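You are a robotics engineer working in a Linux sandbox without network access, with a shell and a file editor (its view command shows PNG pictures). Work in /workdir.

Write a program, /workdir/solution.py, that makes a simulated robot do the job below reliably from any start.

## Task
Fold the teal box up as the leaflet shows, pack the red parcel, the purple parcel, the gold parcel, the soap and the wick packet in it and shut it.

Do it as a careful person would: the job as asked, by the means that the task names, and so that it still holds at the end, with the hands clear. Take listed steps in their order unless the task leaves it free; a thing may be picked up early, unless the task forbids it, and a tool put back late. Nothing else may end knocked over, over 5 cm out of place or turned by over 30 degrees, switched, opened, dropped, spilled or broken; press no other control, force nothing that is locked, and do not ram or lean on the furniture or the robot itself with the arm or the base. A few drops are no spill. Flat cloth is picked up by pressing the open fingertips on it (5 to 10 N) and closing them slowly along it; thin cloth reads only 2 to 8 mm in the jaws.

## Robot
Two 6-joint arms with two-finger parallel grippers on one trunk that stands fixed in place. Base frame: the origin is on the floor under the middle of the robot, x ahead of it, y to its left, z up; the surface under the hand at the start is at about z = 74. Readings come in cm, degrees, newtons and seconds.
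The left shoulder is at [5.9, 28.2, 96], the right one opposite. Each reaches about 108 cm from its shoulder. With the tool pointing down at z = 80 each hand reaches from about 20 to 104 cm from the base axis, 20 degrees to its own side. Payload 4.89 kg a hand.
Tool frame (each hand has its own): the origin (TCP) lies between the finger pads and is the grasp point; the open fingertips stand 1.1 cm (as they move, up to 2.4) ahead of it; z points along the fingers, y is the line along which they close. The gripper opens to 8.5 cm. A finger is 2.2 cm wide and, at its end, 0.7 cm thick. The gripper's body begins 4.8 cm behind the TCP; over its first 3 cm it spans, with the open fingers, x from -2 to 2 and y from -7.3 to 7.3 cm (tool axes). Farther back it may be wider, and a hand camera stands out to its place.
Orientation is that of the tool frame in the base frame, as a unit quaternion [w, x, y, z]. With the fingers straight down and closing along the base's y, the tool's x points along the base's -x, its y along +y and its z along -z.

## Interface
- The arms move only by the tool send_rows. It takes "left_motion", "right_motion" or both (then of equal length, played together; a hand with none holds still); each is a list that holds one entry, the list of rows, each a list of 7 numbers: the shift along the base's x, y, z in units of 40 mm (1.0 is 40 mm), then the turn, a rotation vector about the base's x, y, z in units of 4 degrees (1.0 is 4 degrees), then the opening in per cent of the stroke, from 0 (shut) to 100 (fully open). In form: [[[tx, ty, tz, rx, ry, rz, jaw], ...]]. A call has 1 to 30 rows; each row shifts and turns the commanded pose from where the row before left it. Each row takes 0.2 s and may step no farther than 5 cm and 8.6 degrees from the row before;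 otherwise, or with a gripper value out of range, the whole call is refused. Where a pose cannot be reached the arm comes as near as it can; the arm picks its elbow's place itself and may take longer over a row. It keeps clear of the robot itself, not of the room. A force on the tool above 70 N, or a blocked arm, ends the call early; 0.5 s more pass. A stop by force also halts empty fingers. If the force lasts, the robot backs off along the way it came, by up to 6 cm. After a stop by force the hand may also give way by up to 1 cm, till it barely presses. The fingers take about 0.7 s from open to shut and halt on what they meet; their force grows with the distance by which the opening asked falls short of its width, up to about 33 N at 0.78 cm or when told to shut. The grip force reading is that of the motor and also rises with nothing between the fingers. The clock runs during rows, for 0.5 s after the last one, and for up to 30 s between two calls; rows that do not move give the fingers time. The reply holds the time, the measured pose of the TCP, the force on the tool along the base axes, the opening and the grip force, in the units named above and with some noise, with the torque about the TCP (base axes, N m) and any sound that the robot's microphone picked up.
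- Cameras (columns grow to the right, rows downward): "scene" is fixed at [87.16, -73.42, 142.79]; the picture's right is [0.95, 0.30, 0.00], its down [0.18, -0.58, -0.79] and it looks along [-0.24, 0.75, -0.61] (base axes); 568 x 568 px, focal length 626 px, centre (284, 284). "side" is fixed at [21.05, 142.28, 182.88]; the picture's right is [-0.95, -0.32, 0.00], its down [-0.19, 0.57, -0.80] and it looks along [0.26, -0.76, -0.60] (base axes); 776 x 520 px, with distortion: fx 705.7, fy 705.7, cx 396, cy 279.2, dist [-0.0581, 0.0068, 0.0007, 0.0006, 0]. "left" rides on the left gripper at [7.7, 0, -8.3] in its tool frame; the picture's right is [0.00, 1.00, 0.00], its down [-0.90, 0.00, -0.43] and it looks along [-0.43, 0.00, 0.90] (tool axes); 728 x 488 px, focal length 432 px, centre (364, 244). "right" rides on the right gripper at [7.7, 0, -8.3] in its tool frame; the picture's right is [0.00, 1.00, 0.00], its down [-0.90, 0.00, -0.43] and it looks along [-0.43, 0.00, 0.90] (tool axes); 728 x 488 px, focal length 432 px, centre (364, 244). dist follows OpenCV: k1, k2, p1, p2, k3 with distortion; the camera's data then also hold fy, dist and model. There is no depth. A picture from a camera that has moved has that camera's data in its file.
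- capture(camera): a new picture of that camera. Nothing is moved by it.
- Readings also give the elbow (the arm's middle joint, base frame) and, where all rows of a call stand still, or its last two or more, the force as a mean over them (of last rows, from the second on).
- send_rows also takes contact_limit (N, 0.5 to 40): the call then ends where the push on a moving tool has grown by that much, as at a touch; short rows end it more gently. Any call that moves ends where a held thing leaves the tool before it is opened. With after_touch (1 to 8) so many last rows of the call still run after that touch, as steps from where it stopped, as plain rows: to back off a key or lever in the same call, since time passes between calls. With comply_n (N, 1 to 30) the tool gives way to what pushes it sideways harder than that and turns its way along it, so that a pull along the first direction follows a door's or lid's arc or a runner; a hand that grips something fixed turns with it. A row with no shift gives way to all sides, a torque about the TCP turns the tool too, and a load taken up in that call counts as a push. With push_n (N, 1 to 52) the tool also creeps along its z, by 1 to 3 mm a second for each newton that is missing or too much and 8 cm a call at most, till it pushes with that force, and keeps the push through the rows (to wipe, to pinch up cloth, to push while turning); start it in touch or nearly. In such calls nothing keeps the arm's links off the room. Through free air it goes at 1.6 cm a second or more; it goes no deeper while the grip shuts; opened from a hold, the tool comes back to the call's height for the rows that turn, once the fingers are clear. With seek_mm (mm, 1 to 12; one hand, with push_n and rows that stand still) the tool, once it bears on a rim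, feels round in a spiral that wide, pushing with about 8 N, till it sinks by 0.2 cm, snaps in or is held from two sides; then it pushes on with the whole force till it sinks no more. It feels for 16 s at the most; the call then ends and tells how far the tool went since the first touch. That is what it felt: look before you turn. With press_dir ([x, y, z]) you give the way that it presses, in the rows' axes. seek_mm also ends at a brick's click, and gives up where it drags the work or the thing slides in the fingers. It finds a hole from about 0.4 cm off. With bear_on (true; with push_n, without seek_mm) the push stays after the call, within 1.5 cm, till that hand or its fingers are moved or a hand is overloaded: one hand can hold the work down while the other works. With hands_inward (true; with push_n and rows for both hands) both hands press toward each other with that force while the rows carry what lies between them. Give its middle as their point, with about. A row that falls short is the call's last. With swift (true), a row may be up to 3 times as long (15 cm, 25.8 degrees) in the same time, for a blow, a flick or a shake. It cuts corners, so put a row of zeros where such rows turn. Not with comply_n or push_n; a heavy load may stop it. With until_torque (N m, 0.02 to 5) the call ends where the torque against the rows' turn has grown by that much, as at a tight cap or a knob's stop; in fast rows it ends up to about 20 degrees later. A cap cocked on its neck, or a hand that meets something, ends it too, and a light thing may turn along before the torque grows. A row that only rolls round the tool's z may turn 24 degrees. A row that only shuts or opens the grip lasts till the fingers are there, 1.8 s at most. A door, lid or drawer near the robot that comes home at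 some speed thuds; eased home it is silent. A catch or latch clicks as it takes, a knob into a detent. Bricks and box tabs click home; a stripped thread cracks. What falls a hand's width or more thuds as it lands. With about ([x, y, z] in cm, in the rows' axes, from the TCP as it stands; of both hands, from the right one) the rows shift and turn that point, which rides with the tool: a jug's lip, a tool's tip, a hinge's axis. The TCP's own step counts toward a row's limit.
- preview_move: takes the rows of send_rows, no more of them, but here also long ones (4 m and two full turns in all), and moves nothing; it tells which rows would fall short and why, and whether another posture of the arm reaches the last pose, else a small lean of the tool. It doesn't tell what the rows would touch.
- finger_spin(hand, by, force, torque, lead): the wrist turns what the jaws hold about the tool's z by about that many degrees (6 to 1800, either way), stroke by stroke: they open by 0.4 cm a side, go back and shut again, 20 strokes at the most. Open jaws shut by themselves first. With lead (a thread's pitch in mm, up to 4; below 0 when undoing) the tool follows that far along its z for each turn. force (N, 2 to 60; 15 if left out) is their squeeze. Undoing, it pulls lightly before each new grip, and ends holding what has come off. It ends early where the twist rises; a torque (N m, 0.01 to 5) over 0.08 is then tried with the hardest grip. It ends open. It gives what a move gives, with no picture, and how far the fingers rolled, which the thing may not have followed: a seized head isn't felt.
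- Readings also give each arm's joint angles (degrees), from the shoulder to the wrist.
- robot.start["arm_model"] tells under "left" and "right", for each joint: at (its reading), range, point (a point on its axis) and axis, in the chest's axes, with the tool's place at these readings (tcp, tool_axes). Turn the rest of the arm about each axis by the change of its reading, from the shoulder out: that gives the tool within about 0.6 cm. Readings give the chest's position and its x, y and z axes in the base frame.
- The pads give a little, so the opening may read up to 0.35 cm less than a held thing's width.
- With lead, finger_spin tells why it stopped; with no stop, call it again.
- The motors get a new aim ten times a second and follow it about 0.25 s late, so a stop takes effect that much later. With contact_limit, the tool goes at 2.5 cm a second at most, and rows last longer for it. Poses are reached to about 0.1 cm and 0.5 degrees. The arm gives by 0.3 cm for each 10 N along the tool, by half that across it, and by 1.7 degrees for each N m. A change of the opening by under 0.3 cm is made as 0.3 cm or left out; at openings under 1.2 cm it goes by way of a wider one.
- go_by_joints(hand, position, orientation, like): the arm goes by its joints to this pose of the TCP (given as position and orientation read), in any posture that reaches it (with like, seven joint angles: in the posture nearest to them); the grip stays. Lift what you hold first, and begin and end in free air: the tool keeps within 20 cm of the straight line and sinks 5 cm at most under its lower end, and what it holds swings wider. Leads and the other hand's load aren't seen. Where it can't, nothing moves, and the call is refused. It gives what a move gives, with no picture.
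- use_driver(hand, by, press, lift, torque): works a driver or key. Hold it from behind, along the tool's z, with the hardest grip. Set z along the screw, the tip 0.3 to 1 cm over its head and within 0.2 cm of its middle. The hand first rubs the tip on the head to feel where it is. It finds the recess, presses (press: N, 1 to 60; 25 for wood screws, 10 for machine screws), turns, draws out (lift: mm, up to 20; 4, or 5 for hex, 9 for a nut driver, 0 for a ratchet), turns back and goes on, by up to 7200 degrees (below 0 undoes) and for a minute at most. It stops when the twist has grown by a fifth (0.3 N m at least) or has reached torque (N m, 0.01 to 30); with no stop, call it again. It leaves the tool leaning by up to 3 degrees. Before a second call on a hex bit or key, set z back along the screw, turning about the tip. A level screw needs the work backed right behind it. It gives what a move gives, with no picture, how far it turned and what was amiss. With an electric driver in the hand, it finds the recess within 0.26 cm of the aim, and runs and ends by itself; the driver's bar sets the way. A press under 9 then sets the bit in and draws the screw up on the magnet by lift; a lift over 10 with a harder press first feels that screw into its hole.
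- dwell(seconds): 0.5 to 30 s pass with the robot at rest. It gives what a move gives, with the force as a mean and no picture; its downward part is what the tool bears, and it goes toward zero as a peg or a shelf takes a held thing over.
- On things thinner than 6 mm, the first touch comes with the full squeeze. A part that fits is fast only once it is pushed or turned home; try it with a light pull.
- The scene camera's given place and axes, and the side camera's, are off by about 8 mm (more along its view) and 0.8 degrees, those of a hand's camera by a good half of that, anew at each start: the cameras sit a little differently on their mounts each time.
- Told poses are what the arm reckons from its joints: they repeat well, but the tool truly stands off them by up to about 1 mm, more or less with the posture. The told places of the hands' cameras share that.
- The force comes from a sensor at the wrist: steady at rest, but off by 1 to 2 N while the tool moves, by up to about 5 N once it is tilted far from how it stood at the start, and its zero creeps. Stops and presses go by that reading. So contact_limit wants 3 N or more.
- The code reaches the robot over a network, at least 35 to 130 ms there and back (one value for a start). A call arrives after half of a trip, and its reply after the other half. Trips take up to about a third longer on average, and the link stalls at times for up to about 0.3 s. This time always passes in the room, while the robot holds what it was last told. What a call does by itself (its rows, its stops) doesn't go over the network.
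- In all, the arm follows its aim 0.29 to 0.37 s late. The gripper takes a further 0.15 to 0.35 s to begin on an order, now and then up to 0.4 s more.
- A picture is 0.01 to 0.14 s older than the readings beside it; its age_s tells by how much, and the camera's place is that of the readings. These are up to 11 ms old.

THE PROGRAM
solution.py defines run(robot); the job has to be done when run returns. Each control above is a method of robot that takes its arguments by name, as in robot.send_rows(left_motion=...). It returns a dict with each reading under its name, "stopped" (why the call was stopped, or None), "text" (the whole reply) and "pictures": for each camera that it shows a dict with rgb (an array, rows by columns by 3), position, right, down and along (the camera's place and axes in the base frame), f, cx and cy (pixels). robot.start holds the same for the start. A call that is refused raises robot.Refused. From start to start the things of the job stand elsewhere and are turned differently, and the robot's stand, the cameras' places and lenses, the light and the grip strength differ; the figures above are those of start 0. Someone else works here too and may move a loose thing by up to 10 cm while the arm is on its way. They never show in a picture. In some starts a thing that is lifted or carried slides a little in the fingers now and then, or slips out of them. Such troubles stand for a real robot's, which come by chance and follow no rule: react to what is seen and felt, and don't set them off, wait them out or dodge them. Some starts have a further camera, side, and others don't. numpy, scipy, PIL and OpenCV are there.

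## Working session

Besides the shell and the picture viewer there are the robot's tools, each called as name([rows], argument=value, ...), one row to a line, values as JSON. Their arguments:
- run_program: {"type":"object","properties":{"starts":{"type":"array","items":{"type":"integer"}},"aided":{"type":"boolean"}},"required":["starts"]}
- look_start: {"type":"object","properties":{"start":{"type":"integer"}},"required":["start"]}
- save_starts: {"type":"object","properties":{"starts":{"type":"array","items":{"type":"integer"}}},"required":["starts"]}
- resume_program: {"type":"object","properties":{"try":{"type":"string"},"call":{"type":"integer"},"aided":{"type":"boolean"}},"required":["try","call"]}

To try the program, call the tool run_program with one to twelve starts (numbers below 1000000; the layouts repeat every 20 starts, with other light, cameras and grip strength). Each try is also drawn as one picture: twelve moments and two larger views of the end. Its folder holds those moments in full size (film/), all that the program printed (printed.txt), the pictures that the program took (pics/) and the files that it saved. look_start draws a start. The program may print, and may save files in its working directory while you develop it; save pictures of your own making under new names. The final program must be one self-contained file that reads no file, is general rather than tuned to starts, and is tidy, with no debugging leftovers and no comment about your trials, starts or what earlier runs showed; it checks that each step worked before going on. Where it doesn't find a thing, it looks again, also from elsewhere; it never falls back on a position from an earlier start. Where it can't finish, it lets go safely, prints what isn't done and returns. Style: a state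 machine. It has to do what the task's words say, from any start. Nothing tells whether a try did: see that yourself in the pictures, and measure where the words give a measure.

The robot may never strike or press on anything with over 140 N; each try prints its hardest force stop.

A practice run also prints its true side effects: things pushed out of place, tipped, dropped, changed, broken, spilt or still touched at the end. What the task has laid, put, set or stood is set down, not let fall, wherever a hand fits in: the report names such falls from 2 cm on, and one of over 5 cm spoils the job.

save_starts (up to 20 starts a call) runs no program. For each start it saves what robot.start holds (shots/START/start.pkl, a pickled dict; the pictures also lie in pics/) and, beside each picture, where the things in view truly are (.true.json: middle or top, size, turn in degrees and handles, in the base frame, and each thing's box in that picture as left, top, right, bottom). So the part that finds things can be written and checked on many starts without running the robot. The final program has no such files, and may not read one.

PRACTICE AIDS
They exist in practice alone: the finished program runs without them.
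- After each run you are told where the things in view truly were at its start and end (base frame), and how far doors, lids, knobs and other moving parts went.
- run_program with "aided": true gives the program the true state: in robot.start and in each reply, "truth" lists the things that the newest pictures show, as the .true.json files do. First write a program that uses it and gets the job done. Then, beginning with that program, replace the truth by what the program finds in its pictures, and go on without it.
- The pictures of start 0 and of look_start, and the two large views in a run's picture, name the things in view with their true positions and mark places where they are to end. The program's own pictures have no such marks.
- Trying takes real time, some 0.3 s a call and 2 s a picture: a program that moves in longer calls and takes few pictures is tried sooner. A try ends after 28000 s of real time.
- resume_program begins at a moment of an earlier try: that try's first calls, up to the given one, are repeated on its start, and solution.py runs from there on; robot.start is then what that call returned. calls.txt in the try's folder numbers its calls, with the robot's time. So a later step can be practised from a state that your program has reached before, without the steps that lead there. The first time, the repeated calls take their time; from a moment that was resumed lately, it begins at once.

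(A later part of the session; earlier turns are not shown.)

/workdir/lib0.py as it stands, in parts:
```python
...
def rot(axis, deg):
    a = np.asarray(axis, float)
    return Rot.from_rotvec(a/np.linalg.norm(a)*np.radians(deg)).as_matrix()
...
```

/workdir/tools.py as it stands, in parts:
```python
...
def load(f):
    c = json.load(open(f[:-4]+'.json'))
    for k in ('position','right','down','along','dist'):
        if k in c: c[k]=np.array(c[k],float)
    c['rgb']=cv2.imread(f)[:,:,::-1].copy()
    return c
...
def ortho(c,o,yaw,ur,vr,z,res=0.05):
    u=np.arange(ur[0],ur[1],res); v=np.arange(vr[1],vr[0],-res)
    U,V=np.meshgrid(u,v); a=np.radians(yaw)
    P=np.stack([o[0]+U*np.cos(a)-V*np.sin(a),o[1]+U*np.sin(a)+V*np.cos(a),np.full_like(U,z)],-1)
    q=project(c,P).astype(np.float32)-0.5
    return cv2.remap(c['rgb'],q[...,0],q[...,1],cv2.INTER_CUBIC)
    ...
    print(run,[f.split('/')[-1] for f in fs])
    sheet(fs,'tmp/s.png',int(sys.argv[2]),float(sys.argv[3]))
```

resume_program(try="010_start1", call=54, aided=true)

```text
start 1: the program ran to its end; ended at 469 s after 36 calls; force stops 0; side effects: gift pack is still touched; picture: runs/011_start1/film.png
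truly, at the start (base frame, cm): teal box middle [65.1, -3.3, 74.1], turned 1.0 degrees; red parcel middle [58.5, -38.3, 75.7], turned -74.0 degrees; teal box inside top [65.1, -3.1, 74.3], turned 1.0 degrees; purple parcel middle [76.4, -32.8, 75.7], turned -113.0 degrees; gold parcel middle [68.7, 54.3, 75.7], turned -157.0 degrees; soap middle [87.5, -40.4, 75.5], turned 32.0 degrees; wick packet middle [83.3, 38.5, 75.5], turned 47.0 degrees; teal box inner wall middle [65.5, -21.4, 74.1], turned to 0.0 degrees (shut 90.0, open 0.0); teal box left front ear middle [50.8, -16.4, 74.1], turned to 0.0 degrees (shut 90.0, open 0.0); teal box wall top middle [65.5, -18.7, 74.1], turned to -0.0 degrees (shut 90.0, open 0.0); teal box front wall middle [65.4, -15.9, 74.1], turned to -0.0 degrees (shut 90.0, open 0.0); teal box lid middle [64.5, 21.5, 74.1], turned to 0.0 degrees (shut 90.0, open 0.0); teal box left lid wing middle [50.8, 21.5, 74.1], turned to 0.0 degrees (shut 90.0, open 0.0); teal box lid flap middle [64.2, 33.1, 74.1], turned to 0.0 degrees (shut 90.0, open 0.0); teal box back wall middle [64.8, 9.4, 74.1], turned to -0.0 degrees (shut 90.0, open 0.0); teal box left back ear middle [50.2, 9.0, 74.1], turned to 0.0 degrees (shut 90.0, open 0.0)
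truly, at the end (base frame, cm): teal box middle [65.3, -3.4, 74.1], turned 1.0 degrees; red parcel middle [58.5, -38.3, 75.7], turned -74.0 degrees; teal box inside top [65.3, -3.2, 74.3], turned 1.0 degrees; purple parcel middle [76.4, -32.8, 75.7], turned -113.0 degrees; gold parcel middle [68.7, 54.3, 75.7], turned -157.0 degrees; soap middle [87.5, -40.4, 75.5], turned 32.0 degrees; wick packet middle [83.3, 38.5, 75.5], turned 47.0 degrees; teal box right side middle [78.0, -3.2, 76.6], turned to 77.3 degrees (shut 90.0, open 0.0); teal box back wall middle [65.1, 9.3, 74.1], turned to 0.1 degrees (shut 90.0, open 0.0); teal box right front ear middle [78.2, -15.9, 76.5], turned to -0.8 degrees (shut 90.0, open 0.0); teal box right back ear middle [77.8, 9.4, 76.5], turned to -0.8 degrees (shut 90.0, open 0.0); teal box front wall middle [65.4, -16.0, 74.2], turned to 0.0 degrees (shut 90.0, open 0.0); teal box left side middle [50.7, -3.6, 74.2], turned to 0.2 degrees (shut 90.0, open 0.0); teal box left back ear middle [50.5, 9.0, 74.2], turned to 0.3 degrees (shut 90.0, open 0.0); teal box wall top middle [65.5, -18.8, 74.2], turned to -0.0 degrees (shut 90.0, open 0.0); leaflet middle [104.3, -6.3, 87.3], turned -104.0 degrees
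truly, parts that move: teal box inner wall turns from 90 (shut) to 0 (open) degrees: 0 at the start, 0 to 0 on the way, -0 at the end; teal box left front ear turns from 90 (shut) to 0 (open) degrees: 0 at the start, 0 to 0 on the way, 0 at the end; teal box wall top turns from 90 (shut) to 0 (open) degrees: -0 at the start, -0 to -0 on the way, -0 at the end; teal box front wall turns from 90 (shut) to 0 (open) degrees: -0 at the start, -0 to -0 on the way, 0 at the end; teal box lid turns from 90 (shut) to 0 (open) degrees: 0 at the start, 0 to 0 on the way, 0 at the end; teal box left lid wing turns from 90 (shut) to 0 (open) degrees: 0 at the start, 0 to 0 on the way, 0 at the end; teal box lid flap turns from 90 (shut) to 0 (open) degrees: 0 at the start, 0 to 0 on the way, 0 at the end; teal box back wall turns from 90 (shut) to 0 (open) degrees: -0 at the start, -0 to 0.1 on the way, 0.1 at the end
th 135 [10.85 -3.06  5.39] [3.02 0.83 2.4 ] 132.8
waited [10.86 -3.08  5.38] [2.91 0.53 2.2 ] 132.9
  free [17.5  -3.02  5.55] [-1.62 -0.66  0.4 ] 77.3
th 135 [10.82 -3.09  5.36] [ 3.19 -0.28  1.1 ] 133.6
waited [10.82 -3.1   5.36] [ 3.19 -0.38  1.4 ] 133.6
  free [17.54 -3.1   5.57] [-1.21 -0.27  0.5 ] 77.3
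th 135 [10.9  -3.1   5.37] [3.93 1.   1.6 ] 132.8
waited [10.9  -3.13  5.38] [3.4  0.02 1.7 ] 132.8
  free [17.53 -3.12  5.52] [-0.81 -0.58  0.4 ] 77.3
th 135 [10.89 -3.14  5.35] [2.83 1.03 3.  ] 133.0
waited [10.9  -3.18  5.35] [2.5  0.14 2.9 ] 133.1
  free [17.54 -3.15  5.51] [-0.91 -0.58  0.7 ] 77.3
later [17.54 -3.15  5.51] [-0.91 -0.58  0.7 ] 77.3
later [17.54 -3.15  5.51] [-0.91 -0.58  0.7 ] 77.3
```

```bash
cd /workdir
cat > kin.py <<'EOF'
import numpy as np, pickle, json, glob
from scipy.spatial.transform import Rotation as Rot
M = pickle.load(open('/workdir/shots/0/start.pkl','rb'))['arm_model']
IDX=[0,1,3,4,5,6]
class Arm:
    def __init__(s,h):
        m=M[h]; s.q0=np.radians(np.array(m['at'])[IDX]); s.P=np.array(m['point'])[IDX]+[0,0,96]; s.A=np.array(m['axis'])[IDX]
        s.A/=np.linalg.norm(s.A,axis=1)[:,None]
        s.t=np.array(m['tcp'])+[0,0,96]; s.R=np.array(m['tool_axes']).T; s.rng=np.radians(np.array(m['range'])[IDX])
    def fk(s,q):
        R=np.eye(3); t=np.zeros(3); P=[];A=[];F=[]
        for i in range(6):
            P.append(R@s.P[i]+t); A.append(R@s.A[i])
            Q=Rot.from_rotvec(A[-1]*(q[i]-s.q0[i])).as_matrix()
            R=Q@R; t=Q@(t-P[-1])+P[-1]; F.append((R,t))
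        p=R@s.t+t; P=np.array(P);A=np.array(A)
        J=np.vstack([np.cross(A,p-P).T,A.T])
        return p,R@s.R,J,P,A
    def ik(s,p,R,q=None,it=60):
        q=s.q0.copy() if q is None else q.copy()
        for _ in range(it):
            p1,R1,J,_,_=s.fk(q)
            e=np.r_[p-p1,20*Rot.from_matrix(R@R1.T).as_rotvec()]
            if np.linalg.norm(e)<0.01: break
            J=J.copy(); J[3:]*=20
            d=np.linalg.solve(J.T@J+1.0*np.eye(6),J.T@e); d*=min(1,0.25/abs(d).max())
            q=np.clip(q+d,s.rng[:,0],s.rng[:,1])
        return q,np.linalg.norm(e)
ARM={h:Arm(h) for h in ('left','right')}
def layouts():
    out=[]
    for s in range(20):
        T={}
        for f in glob.glob(f'/workdir/shots/{s}/pics/*.true.json'):
            for t in json.load(open(f))['things']: T[t['name']]=t
        out.append(T)
    return out
EOF
python3 - <<'EOF'
from kin import *
from lib0 import *
from tools import *
from scipy.optimize import nnls
a=ARM['right']; B=rot(Z,1.4); o=np.array([65.1,-3.3,74])
D=[([18.5,-3,2.05],[18.5,-2.99,2.35],[-3.33,-1.22,6.5]),([17.3,-3,2.05],[18.04,-3.05,2.4],[21.54,1.27,1.1]),([16.764,-3,4.2],[17.48,-3.16,4.64],[20.2,-.09,3.5]),
([17.6,-3,2.3],[17.95,-3.07,2.42],[13.97,2.86,1.3]),([16.4,-3,4.5],[16.86,-3.08,4.88],[16.22,.7,6.9]),([10.08,-3,4.52],[10.45,-3.15,4.98],[6.13,1.15,8.4]),([15.7,-3,4.9],[15.89,-3.1,5.04],[8.09,-.5,4.2])]
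rows=[];y=[]
for c,p,F in D:
    q,e=a.ik(o+B@c,B@T()); J=a.fk(q)[2]; f=B@(np.array(F)+[0.7,0.2,0.2]); tau=J.T@np.r_[f,np.cross([0,0,-2.36],f)]
    rows.append(J[:3]*tau); y.append(B@(np.array(p)-c))
    if len(rows)==2: print('rot',np.degrees(J[3:]*tau))
k,r=nnls(np.vstack(rows),np.hstack(y)); print('1/k Nm/rad',1/k/100,r); print((np.vstack(rows)@k).reshape(-1,3)-np.array(y))
# table edge and leaflet per layout
for s,Tt in enumerate(layouts()):
    b=Tt['teal box']; l=Tt.get('leaflet'); Bb=rot(Z,b['yaw'])
    print(s,b['centre'][:2],b['yaw'], 'leaflet', (Bb.T@(np.array(l['centre'])-b['centre'])).round(1) if l else None, l and (l['yaw']+90-b['yaw'],l['size']),
      [ (Bb.T@(np.array(Tt[n]['centre'])-b['centre']))[:2].round(0).tolist() for n in ('red parcel','purple parcel','soap','gold parcel','wick packet')])
EOF
```

```text
rot [[    -0.     9520.47  15688.22   9480.62  -6209.97      0.  ]
 [    -0.   -32835.34 -54107.4  -32697.88  -1800.56      0.  ]
 [-37122.42     -0.        0.        0.       -0.63     -1.37]]
1/k Nm/rad [1832.28 2752.12     inf  298.99     inf     inf] 0.4229298698054768
[[ 0.03  0.   -0.15]
 [-0.11 -0.09  0.03]
 [-0.09 -0.01 -0.03]
 [ 0.05  0.05  0.16]
 [ 0.09 -0.01  0.07]
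 [-0.09  0.17 -0.15]
 [ 0.11  0.03  0.11]]
0 [66.7, -0.2] 29.0 leaflet None None [[-32.0, -21.0], [0.0, -29.0], [-22.0, -21.0], [13.0, 43.0], [23.0, 30.0]]
1 [65.1, -3.3] 1.0 leaflet None None [[-7.0, -35.0], [11.0, -30.0], [22.0, -37.0], [5.0, 58.0], [19.0, 41.0]]
2 [78.1, -23.9] 10.0 leaflet None None [[-20.0, -26.0], [7.0, -28.0], [-9.0, -28.0], [-5.0, 59.0], [-6.0, 44.0]]
3 [65.2, -18.8] -3.0 leaflet None None [[-10.0, -35.0], [3.0, -30.0], [25.0, -18.0], [-13.0, 44.0], [1.0, 51.0]]
4 [71.1, -19.1] 7.0 leaflet None None [[-8.0, -30.0], [0.0, -29.0], [8.0, -32.0], [10.0, 52.0], [-2.0, 51.0]]
5 [71.8, -16.0] -17.0 leaflet None None [[27.0, -12.0], [4.0, -27.0], [-4.0, -39.0], [-25.0, 44.0], [1.0, 51.0]]
6 [59.4, -12.4] 5.0 leaflet None None [[-15.0, -28.0], [-2.0, -29.0], [7.0, -29.0], [2.0, 56.0], [18.0, 46.0]]
7 [58.6, -14.7] 19.0 leaflet None None [[4.0, -28.0], [-22.0, -24.0], [-9.0, -37.0], [1.0, 50.0], [22.0, 25.0]]
8 [68.1, -6.8] 9.0 leaflet None None [[-15.0, -34.0], [3.0, -41.0], [15.0, -36.0], [2.0, 48.0], [28.0, 49.0]]
9 [61.0, 1.2] 6.0 leaflet None None [[-2.0, -34.0], [25.0, -36.0], [-15.0, -38.0], [2.0, 51.0], [29.0, 38.0]]
10 [73.7, -3.0] 16.0 leaflet None None [[-26.0, -32.0], [-1.0, -34.0], [17.0, -27.0], [-0.0, 51.0], [23.0, 47.0]]
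11 [73.5, 5.9] -15.0 leaflet None None [[-8.0, -30.0], [7.0, -37.0], [18.0, -22.0], [-26.0, 34.0], [-10.0, 48.0]]
12 [69.1, 0.7] 5.0 leaflet None None [[-17.0, -40.0], [6.0, -40.0], [-5.0, -28.0], [8.0, 54.0], [17.0, 43.0]]
13 [68.2, -8.3] 5.0 leaflet None None [[-18.0, -26.0], [8.0, -31.0], [-3.0, -26.0], [-9.0, 51.0], [7.0, 54.0]]
14 [64.6, -12.9] 9.0 leaflet None None [[-17.0, -30.0], [-5.0, -31.0], [21.0, -29.0], [1.0, 54.0], [18.0, 42.0]]
15 [65.8, -12.6] -11.0 leaflet None None [[-4.0, -28.0], [4.0, -38.0], [23.0, -24.0], [9.0, 46.0], [-22.0, 31.0]]
16 [60.6, -21.2] -9.0 leaflet None None [[-2.0, -32.0], [8.0, -29.0], [19.0, -33.0], [-19.0, 49.0], [-16.0, 40.0]]
17 [62.0, -1.0] 7.0 leaflet None None [[-13.0, -29.0], [-0.0, -30.0], [16.0, -24.0], [-2.0, 54.0], [29.0, 33.0]]
18 [57.8, -3.4] 26.0 leaflet None None [[-29.0, -23.0], [-12.0, -32.0], [-2.0, -30.0], [20.0, 52.0], [27.0, 36.0]]
19 [64.3, -18.1] 20.0 leaflet None None [[-7.0, -32.0], [15.0, -29.0], [-15.0, -30.0], [15.0, 51.0], [4.0, 53.0]]<stdin>:13: RuntimeWarning: divide by zero encountered in divide
```

```bash
cd /workdir; python3 - <<'EOF'
from kin import *
from tools import *
ims=[]
for s,Tt in enumerate(layouts()):
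    b=Tt['teal box']
    c=load(f'shots/{s}/pics/000_scene.png')
    im=ortho(c,b['centre'],b['yaw'],(-35,50),(-50,66),74.1,0.33)
    cv2.putText(im,str(s),(5,20),0,0.7,(255,0,0),2)
    ims.append(im)
ims.append(ims[0]*0)
cv2.imwrite('tmp/s.png',np.vstack([np.hstack(ims[i:i+7]) for i in (0,7,14)])[:,:,::-1])
EOF
```

```text
(no output)
```

View /workdir/tmp/s.png

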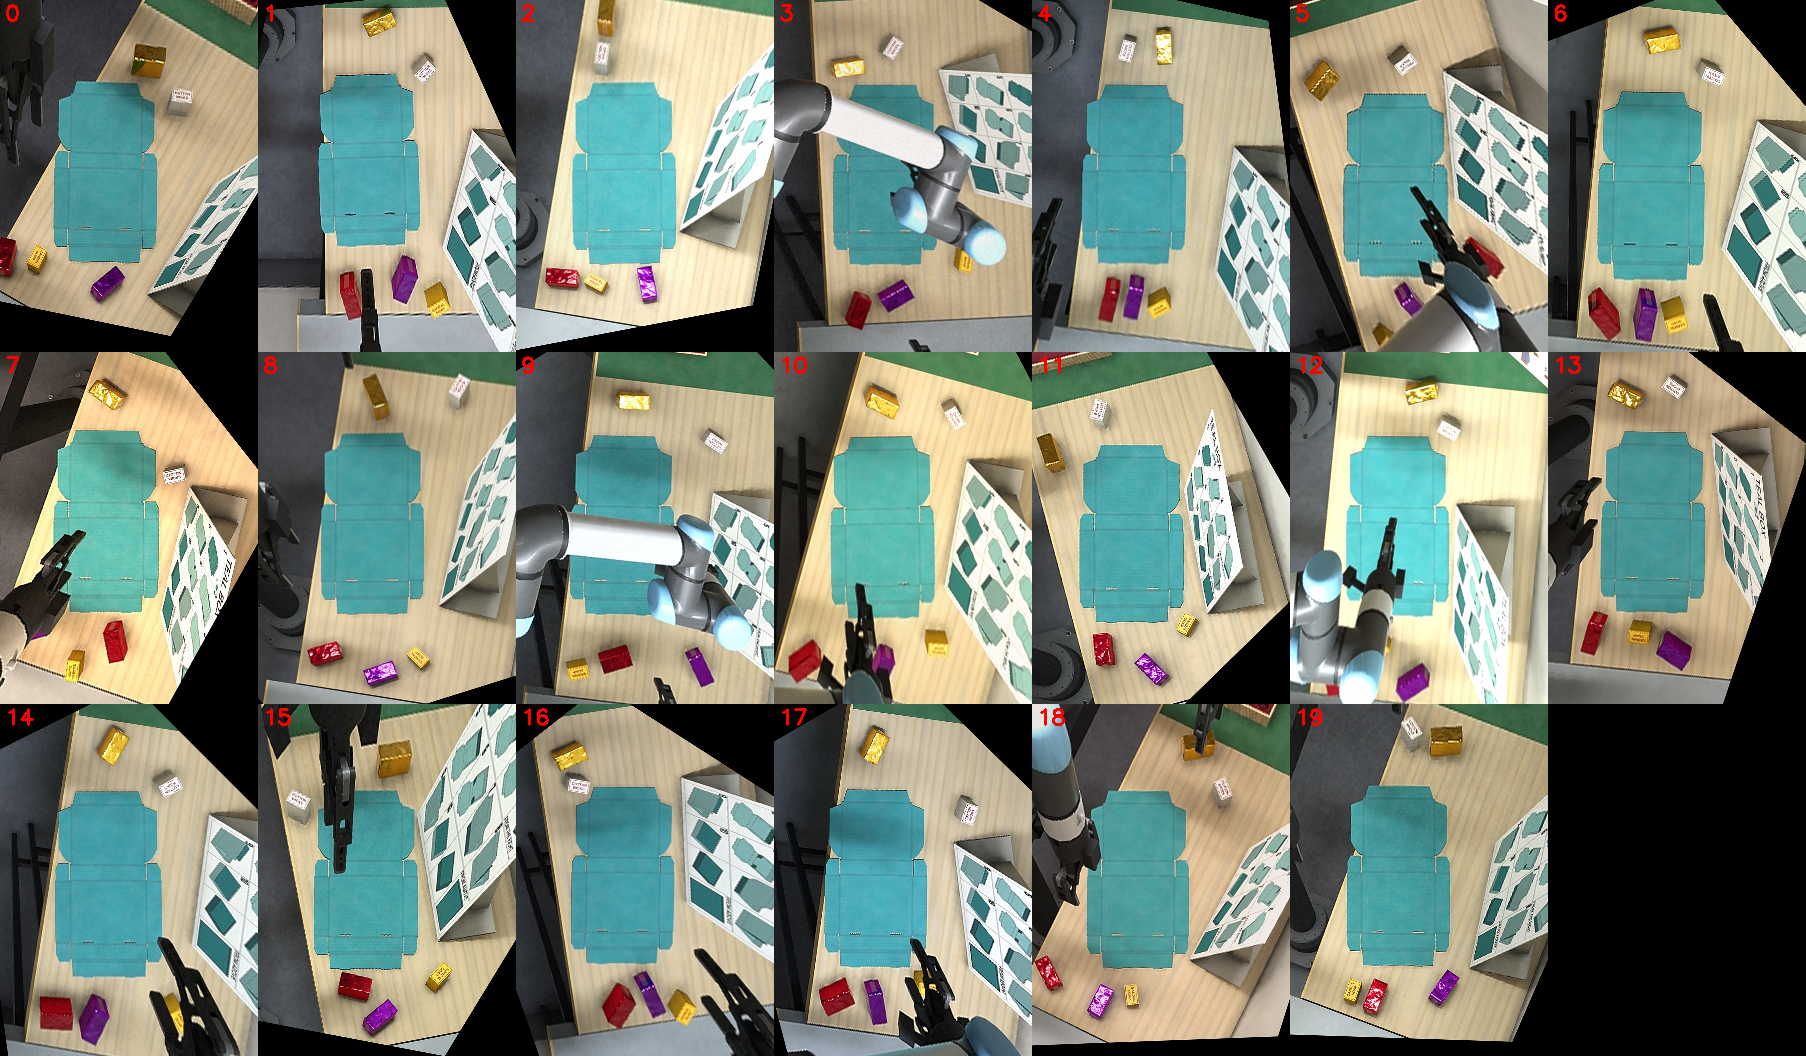

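```bash
cd /workdir; ls; cat lib0.py; cat tools.py; cat kin.py
```

```text
kin.py
lib0.py
pics
runs
shots
solution.py
start0
tmp
tools.py
import numpy as np, cv2, math, pickle
from scipy.spatial.transform import Rotation as Rot, Slerp
np.set_printoptions(precision=2, suppress=True, linewidth=200)

def q2R(q):
    return Rot.from_quat([q[1], q[2], q[3], q[0]]).as_matrix()
def R2q(R):
    q = Rot.from_matrix(R).as_quat()
    return [q[3], q[0], q[1], q[2]]
def rot(axis, deg):
    a = np.asarray(axis, float)
    return Rot.from_rotvec(a/np.linalg.norm(a)*np.radians(deg)).as_matrix()
DOWN = np.diag([-1., 1., -1.])
X, Y, Z = np.eye(3)
HANDS = ('left', 'right')

class Arms:
    """all poses in the box frame"""
    def __init__(s, robot, o, yaw):
        s.r = robot
        s.last = robot.start
        s.o = np.array(o, float); s.B = rot(Z, yaw)
        s.p = {h: np.array(robot.start[h+'_position'], float) for h in HANDS}
        s.R = {h: q2R(robot.start[h+'_orientation']) for h in HANDS}
        s.jaw = {h: min(100., robot.start[h+'_grip_width']/8.5*100) for h in HANDS}
        for h in HANDS:
            if s.jaw[h] < 3: s.jaw[h] = 0.
    def pos(s, h): return s.B.T @ (np.array(s.last[h+'_position']) - s.o)
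    def cmd(s, h): return s.B.T @ (s.p[h] - s.o)
    def ori(s, h): return s.B.T @ s.R[h]
    def force(s, h): return s.B.T @ np.array(s.last[h+'_force'])
    def rows(s, h, pts, step, turn):
        out = []
        p0, R0, j0 = s.p[h], s.R[h], s.jaw[h]
        for w in pts:
            p, R, j = (list(w) + [None, None])[:3]
            p = p0 if p is None else s.o + s.B @ np.asarray(p, float)
            R = R0 if R is None else s.B @ R
            j = j0 if j is None else j
            d = p - p0; w = np.degrees(Rot.from_matrix(R @ R0.T).as_rotvec())
            n = max(1, math.ceil(np.linalg.norm(d)/step), math.ceil(np.linalg.norm(w)/turn))
            out += [[*map(float, d/n/4), *map(float, w/n/4), float(j)] for _ in range(n)]
            p0, R0, j0 = p, R, j
        s.p[h], s.R[h], s.jaw[h] = p0, R0, j0
        return out
    def path(s, left=None, right=None, step=4.0, turn=8.0, hold=0, **kw):
        rows = {h: s.rows(h, w, step, turn) for h, w in (('left', left), ('right', right)) if w}
        n = max(map(len, rows.values())) + hold
        for h in rows:
            rows[h] += [[0.]*6 + [float(s.jaw[h])]] * (n - len(rows[h]))
        for i in range(0, n, 30):
            s.last = s.r.send_rows(**{h+'_motion': [rows[h][i:i+30]] for h in rows}, **kw)
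            if s.last['stopped']:
                print("STOP", s.last["stopped"][:90])
                break
        if s.last['stopped'] or 'push_n' in kw:
            for h in rows:
                s.p[h] = np.array(s.last[h+'_position'], float)
                s.R[h] = q2R(s.last[h+'_orientation'])
        extra = [l for l in s.last['text'].split('\n') if not l.startswith(('left_', 'right_', 'chest', 'time_s', 'left joints', 'right joints'))]
        if extra and not s.last["stopped"]: print('   >>', extra)
        return s.last
    def move(s, h, p=None, R=None, jaw=None, **kw):
        return s.path(**{h: [(p, R, jaw)]}, **kw)
    def say(s, tag, *hs):
        print(tag, *[f"{h[0]} p{s.pos(h)} c{s.cmd(h)} F{s.force(h)} w{s.last[h+'_grip_width']}" for h in (hs or HANDS)])
    def truth(s, cams=('scene',), show=True):
        T = {}
        for c in cams:
            r = s.r.capture(camera=c)
            for t in r.get('truth', []): T[t['name']] = t
        if show: s.show(T)
        return T
    def show(s, T=None):
        if T is None: T = {t['name']: t for t in s.last.get('truth', [])}
        b = T.get('teal box')
        print('   T', (s.B.T @ (np.array(b['centre']) - s.o), b['yaw'], b['tilt']) if b else '', {n[9:]: t['now'] for n, t in T.items() if 'now' in t and abs(t['now']) > 0.5})
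def T(yaw=0, tilt=0, toward=0):
    """tool down, rolled by yaw about z, then tip swung by tilt toward the compass direction `toward`"""
    d = np.array([math.cos(math.radians(toward)), math.sin(math.radians(toward)), 0])
    return rot(np.cross(d, Z), tilt) @ rot(Z, yaw) @ DOWN
import numpy as np, cv2, json, glob, sys
def load(f):
    c = json.load(open(f[:-4]+'.json'))
    for k in ('position','right','down','along','dist'):
        if k in c: c[k]=np.array(c[k],float)
    c['rgb']=cv2.imread(f)[:,:,::-1].copy()
    return c
def project(c,P):
    d=P-c['position']; z=d@c['along']; x=d@c['right']/z; y=d@c['down']/z
    if 'dist' in c:
        k1,k2,p1,p2,k3=c['dist']; r2=x*x+y*y; g=1+k1*r2+k2*r2**2+k3*r2**3
        x,y=x*g+2*p1*x*y+p2*(r2+2*x*x), y*g+p1*(r2+2*y*y)+2*p2*x*y
    return np.stack([c['cx']+c['f']*x, c['cy']+c.get('fy',c['f'])*y],-1)
def ortho(c,o,yaw,ur,vr,z,res=0.05):
    u=np.arange(ur[0],ur[1],res); v=np.arange(vr[1],vr[0],-res)
    U,V=np.meshgrid(u,v); a=np.radians(yaw)
    P=np.stack([o[0]+U*np.cos(a)-V*np.sin(a),o[1]+U*np.sin(a)+V*np.cos(a),np.full_like(U,z)],-1)
    q=project(c,P).astype(np.float32)-0.5
    return cv2.remap(c['rgb'],q[...,0],q[...,1],cv2.INTER_CUBIC)
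def grid(im,ur,vr,res,step=2):
    im=im.copy()
    for u in np.arange(np.ceil(ur[0]/step)*step,ur[1],step):
        x=int(round((u-ur[0])/res)); im[:12,x]=255; cv2.putText(im,str(int(u)),(x+2,24),0,0.4,(255,0,0),1)
    for v in np.arange(np.ceil(vr[0]/step)*step,vr[1],step):
        y=min(im.shape[0]-1,int(round((vr[1]-v)/res))); im[y,:12]=255; cv2.putText(im,str(int(v)),(14,y+4),0,0.4,(255,0,0),1)
    return im
def sheet(files,out,cols=2,scale=1.0,size=None):
    ims=[cv2.imread(f) for f in files]
    H=max(i.shape[0] for i in ims); W=max(i.shape[1] for i in ims)
    t=[]
    for f,i in zip(files,ims):
        p=np.zeros((H,W,3),np.uint8); p[:i.shape[0],:i.shape[1]]=i
        p=cv2.resize(p,None,fx=scale,fy=scale,interpolation=cv2.INTER_AREA if scale<1 else cv2.INTER_CUBIC)
        cv2.putText(p,f.split('/')[-1][:-4],(4,16),0,0.55,(0,0,255),2); t.append(p)
    while len(t)%cols: t.append(np.zeros_like(t[0]))
    cv2.imwrite(out,np.vstack([np.hstack(t[i:i+cols]) for i in range(0,len(t),cols)]))
if __name__=='__main__':
    # tools.py run cols scale pattern...
    run=sorted(glob.glob(f'runs/{sys.argv[1]}*'))[-1] if sys.argv[1]!='last' else sorted(glob.glob('runs/*'))[-1]
    fs=[]
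    for p in sys.argv[4:]: fs+=sorted(f for f in glob.glob(f'{run}/pics/{p}.png') if '/000_' not in f)
    print(run,[f.split('/')[-1] for f in fs])
    sheet(fs,'tmp/s.png',int(sys.argv[2]),float(sys.argv[3]))
import numpy as np, pickle, json, glob
from scipy.spatial.transform import Rotation as Rot
M = pickle.load(open('/workdir/shots/0/start.pkl','rb'))['arm_model']
IDX=[0,1,3,4,5,6]
class Arm:
    def __init__(s,h):
        m=M[h]; s.q0=np.radians(np.array(m['at'])[IDX]); s.P=np.array(m['point'])[IDX]+[0,0,96]; s.A=np.array(m['axis'])[IDX]
        s.A/=np.linalg.norm(s.A,axis=1)[:,None]
        s.t=np.array(m['tcp'])+[0,0,96]; s.R=np.array(m['tool_axes']).T; s.rng=np.radians(np.array(m['range'])[IDX])
    def fk(s,q):
        R=np.eye(3); t=np.zeros(3); P=[];A=[];F=[]
        for i in range(6):
            P.append(R@s.P[i]+t); A.append(R@s.A[i])
            Q=Rot.from_rotvec(A[-1]*(q[i]-s.q0[i])).as_matrix()
            R=Q@R; t=Q@(t-P[-1])+P[-1]; F.append((R,t))
        p=R@s.t+t; P=np.array(P);A=np.array(A)
        J=np.vstack([np.cross(A,p-P).T,A.T])
        return p,R@s.R,J,P,A
    def ik(s,p,R,q=None,it=60):
        q=s.q0.copy() if q is None else q.copy()
        for _ in range(it):
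            p1,R1,J,_,_=s.fk(q)
            e=np.r_[p-p1,20*Rot.from_matrix(R@R1.T).as_rotvec()]
            if np.linalg.norm(e)<0.01: break
            J=J.copy(); J[3:]*=20
            d=np.linalg.solve(J.T@J+1.0*np.eye(6),J.T@e); d*=min(1,0.25/abs(d).max())
            q=np.clip(q+d,s.rng[:,0],s.rng[:,1])
        return q,np.linalg.norm(e)
ARM={h:Arm(h) for h in ('left','right')}
def layouts():
    out=[]
    for s in range(20):
        T={}
        for f in glob.glob(f'/workdir/shots/{s}/pics/*.true.json'):
            for t in json.load(open(f))['things']: T[t['name']]=t
        out.append(T)
    return out
```

```bash
cd /workdir; ls runs; ls runs/010_start1 runs/010_start1/pics | head -50; sed -n '/^def run/,$p' solution.py; ls tmp
```

```text
002_start1
003_start1
004_start1
005_start1
006_start1
007_start1
008_start1
009_start1
010_start1
011_start1
runs/010_start1:
calls.txt
film
film.png
pics
printed.txt
solution.py

runs/010_start1/pics:
000_left.json
000_left.png
000_right.json
000_right.png
000_scene.json
000_scene.png
000_side.json
000_side.png
009_right.json
009_right.png
011_right.json
011_right.png
015_right.json
015_right.png
017_right.json
017_right.png
019_right.json
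019_right.png
022_right.json
022_right.png
024_right.json
024_right.png
026_right.json
026_right.png
029_right.json
029_right.png
031_right.json
031_right.png
033_right.json
033_right.png
036_right.json
036_right.png
040_right.json
040_right.png
042_right.json
042_right.png
045_right.json
045_right.png
047_right.json
047_right.png
050_right.json
def run(robot):
    A = Arms(robot, [65.1,-3.3,74.], 1.4)
    def ang():
        t=A.truth(('right',),False)['teal box right side']; return t['now']
    def log(tag): print(tag,A.pos('right'),A.force('right'),ang())
    def at(th,r=3.8):
        a=np.radians(th)
        return ([12.2+r*np.cos(a)+1.1+0.14*np.sin(a),-3,2.36+0.14+r*np.sin(a)-0.14*np.cos(a)],)
    for top,wait in ((135,1),(135,1),(135,2),(135,4)):
        A.path(right=[at(t) for t in range(75,top+1,5)],step=0.6,hold=2); log(f'th {top}')
        for i in range(wait): robot.dwell(seconds=30)
        A.path(right=[(None,)],hold=2); log('waited')
        A.path(right=[at(t) for t in range(top,89,-10)]+[([17.5,-3,5.6],)],step=0.6,hold=2); log('  free')
    robot.dwell(seconds=30); log('later')
    robot.dwell(seconds=30); log('later')
a.png
b.png
b1.png
b2.png
b3.png
b4.png
s.png
sc0.png
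sc1.png
```

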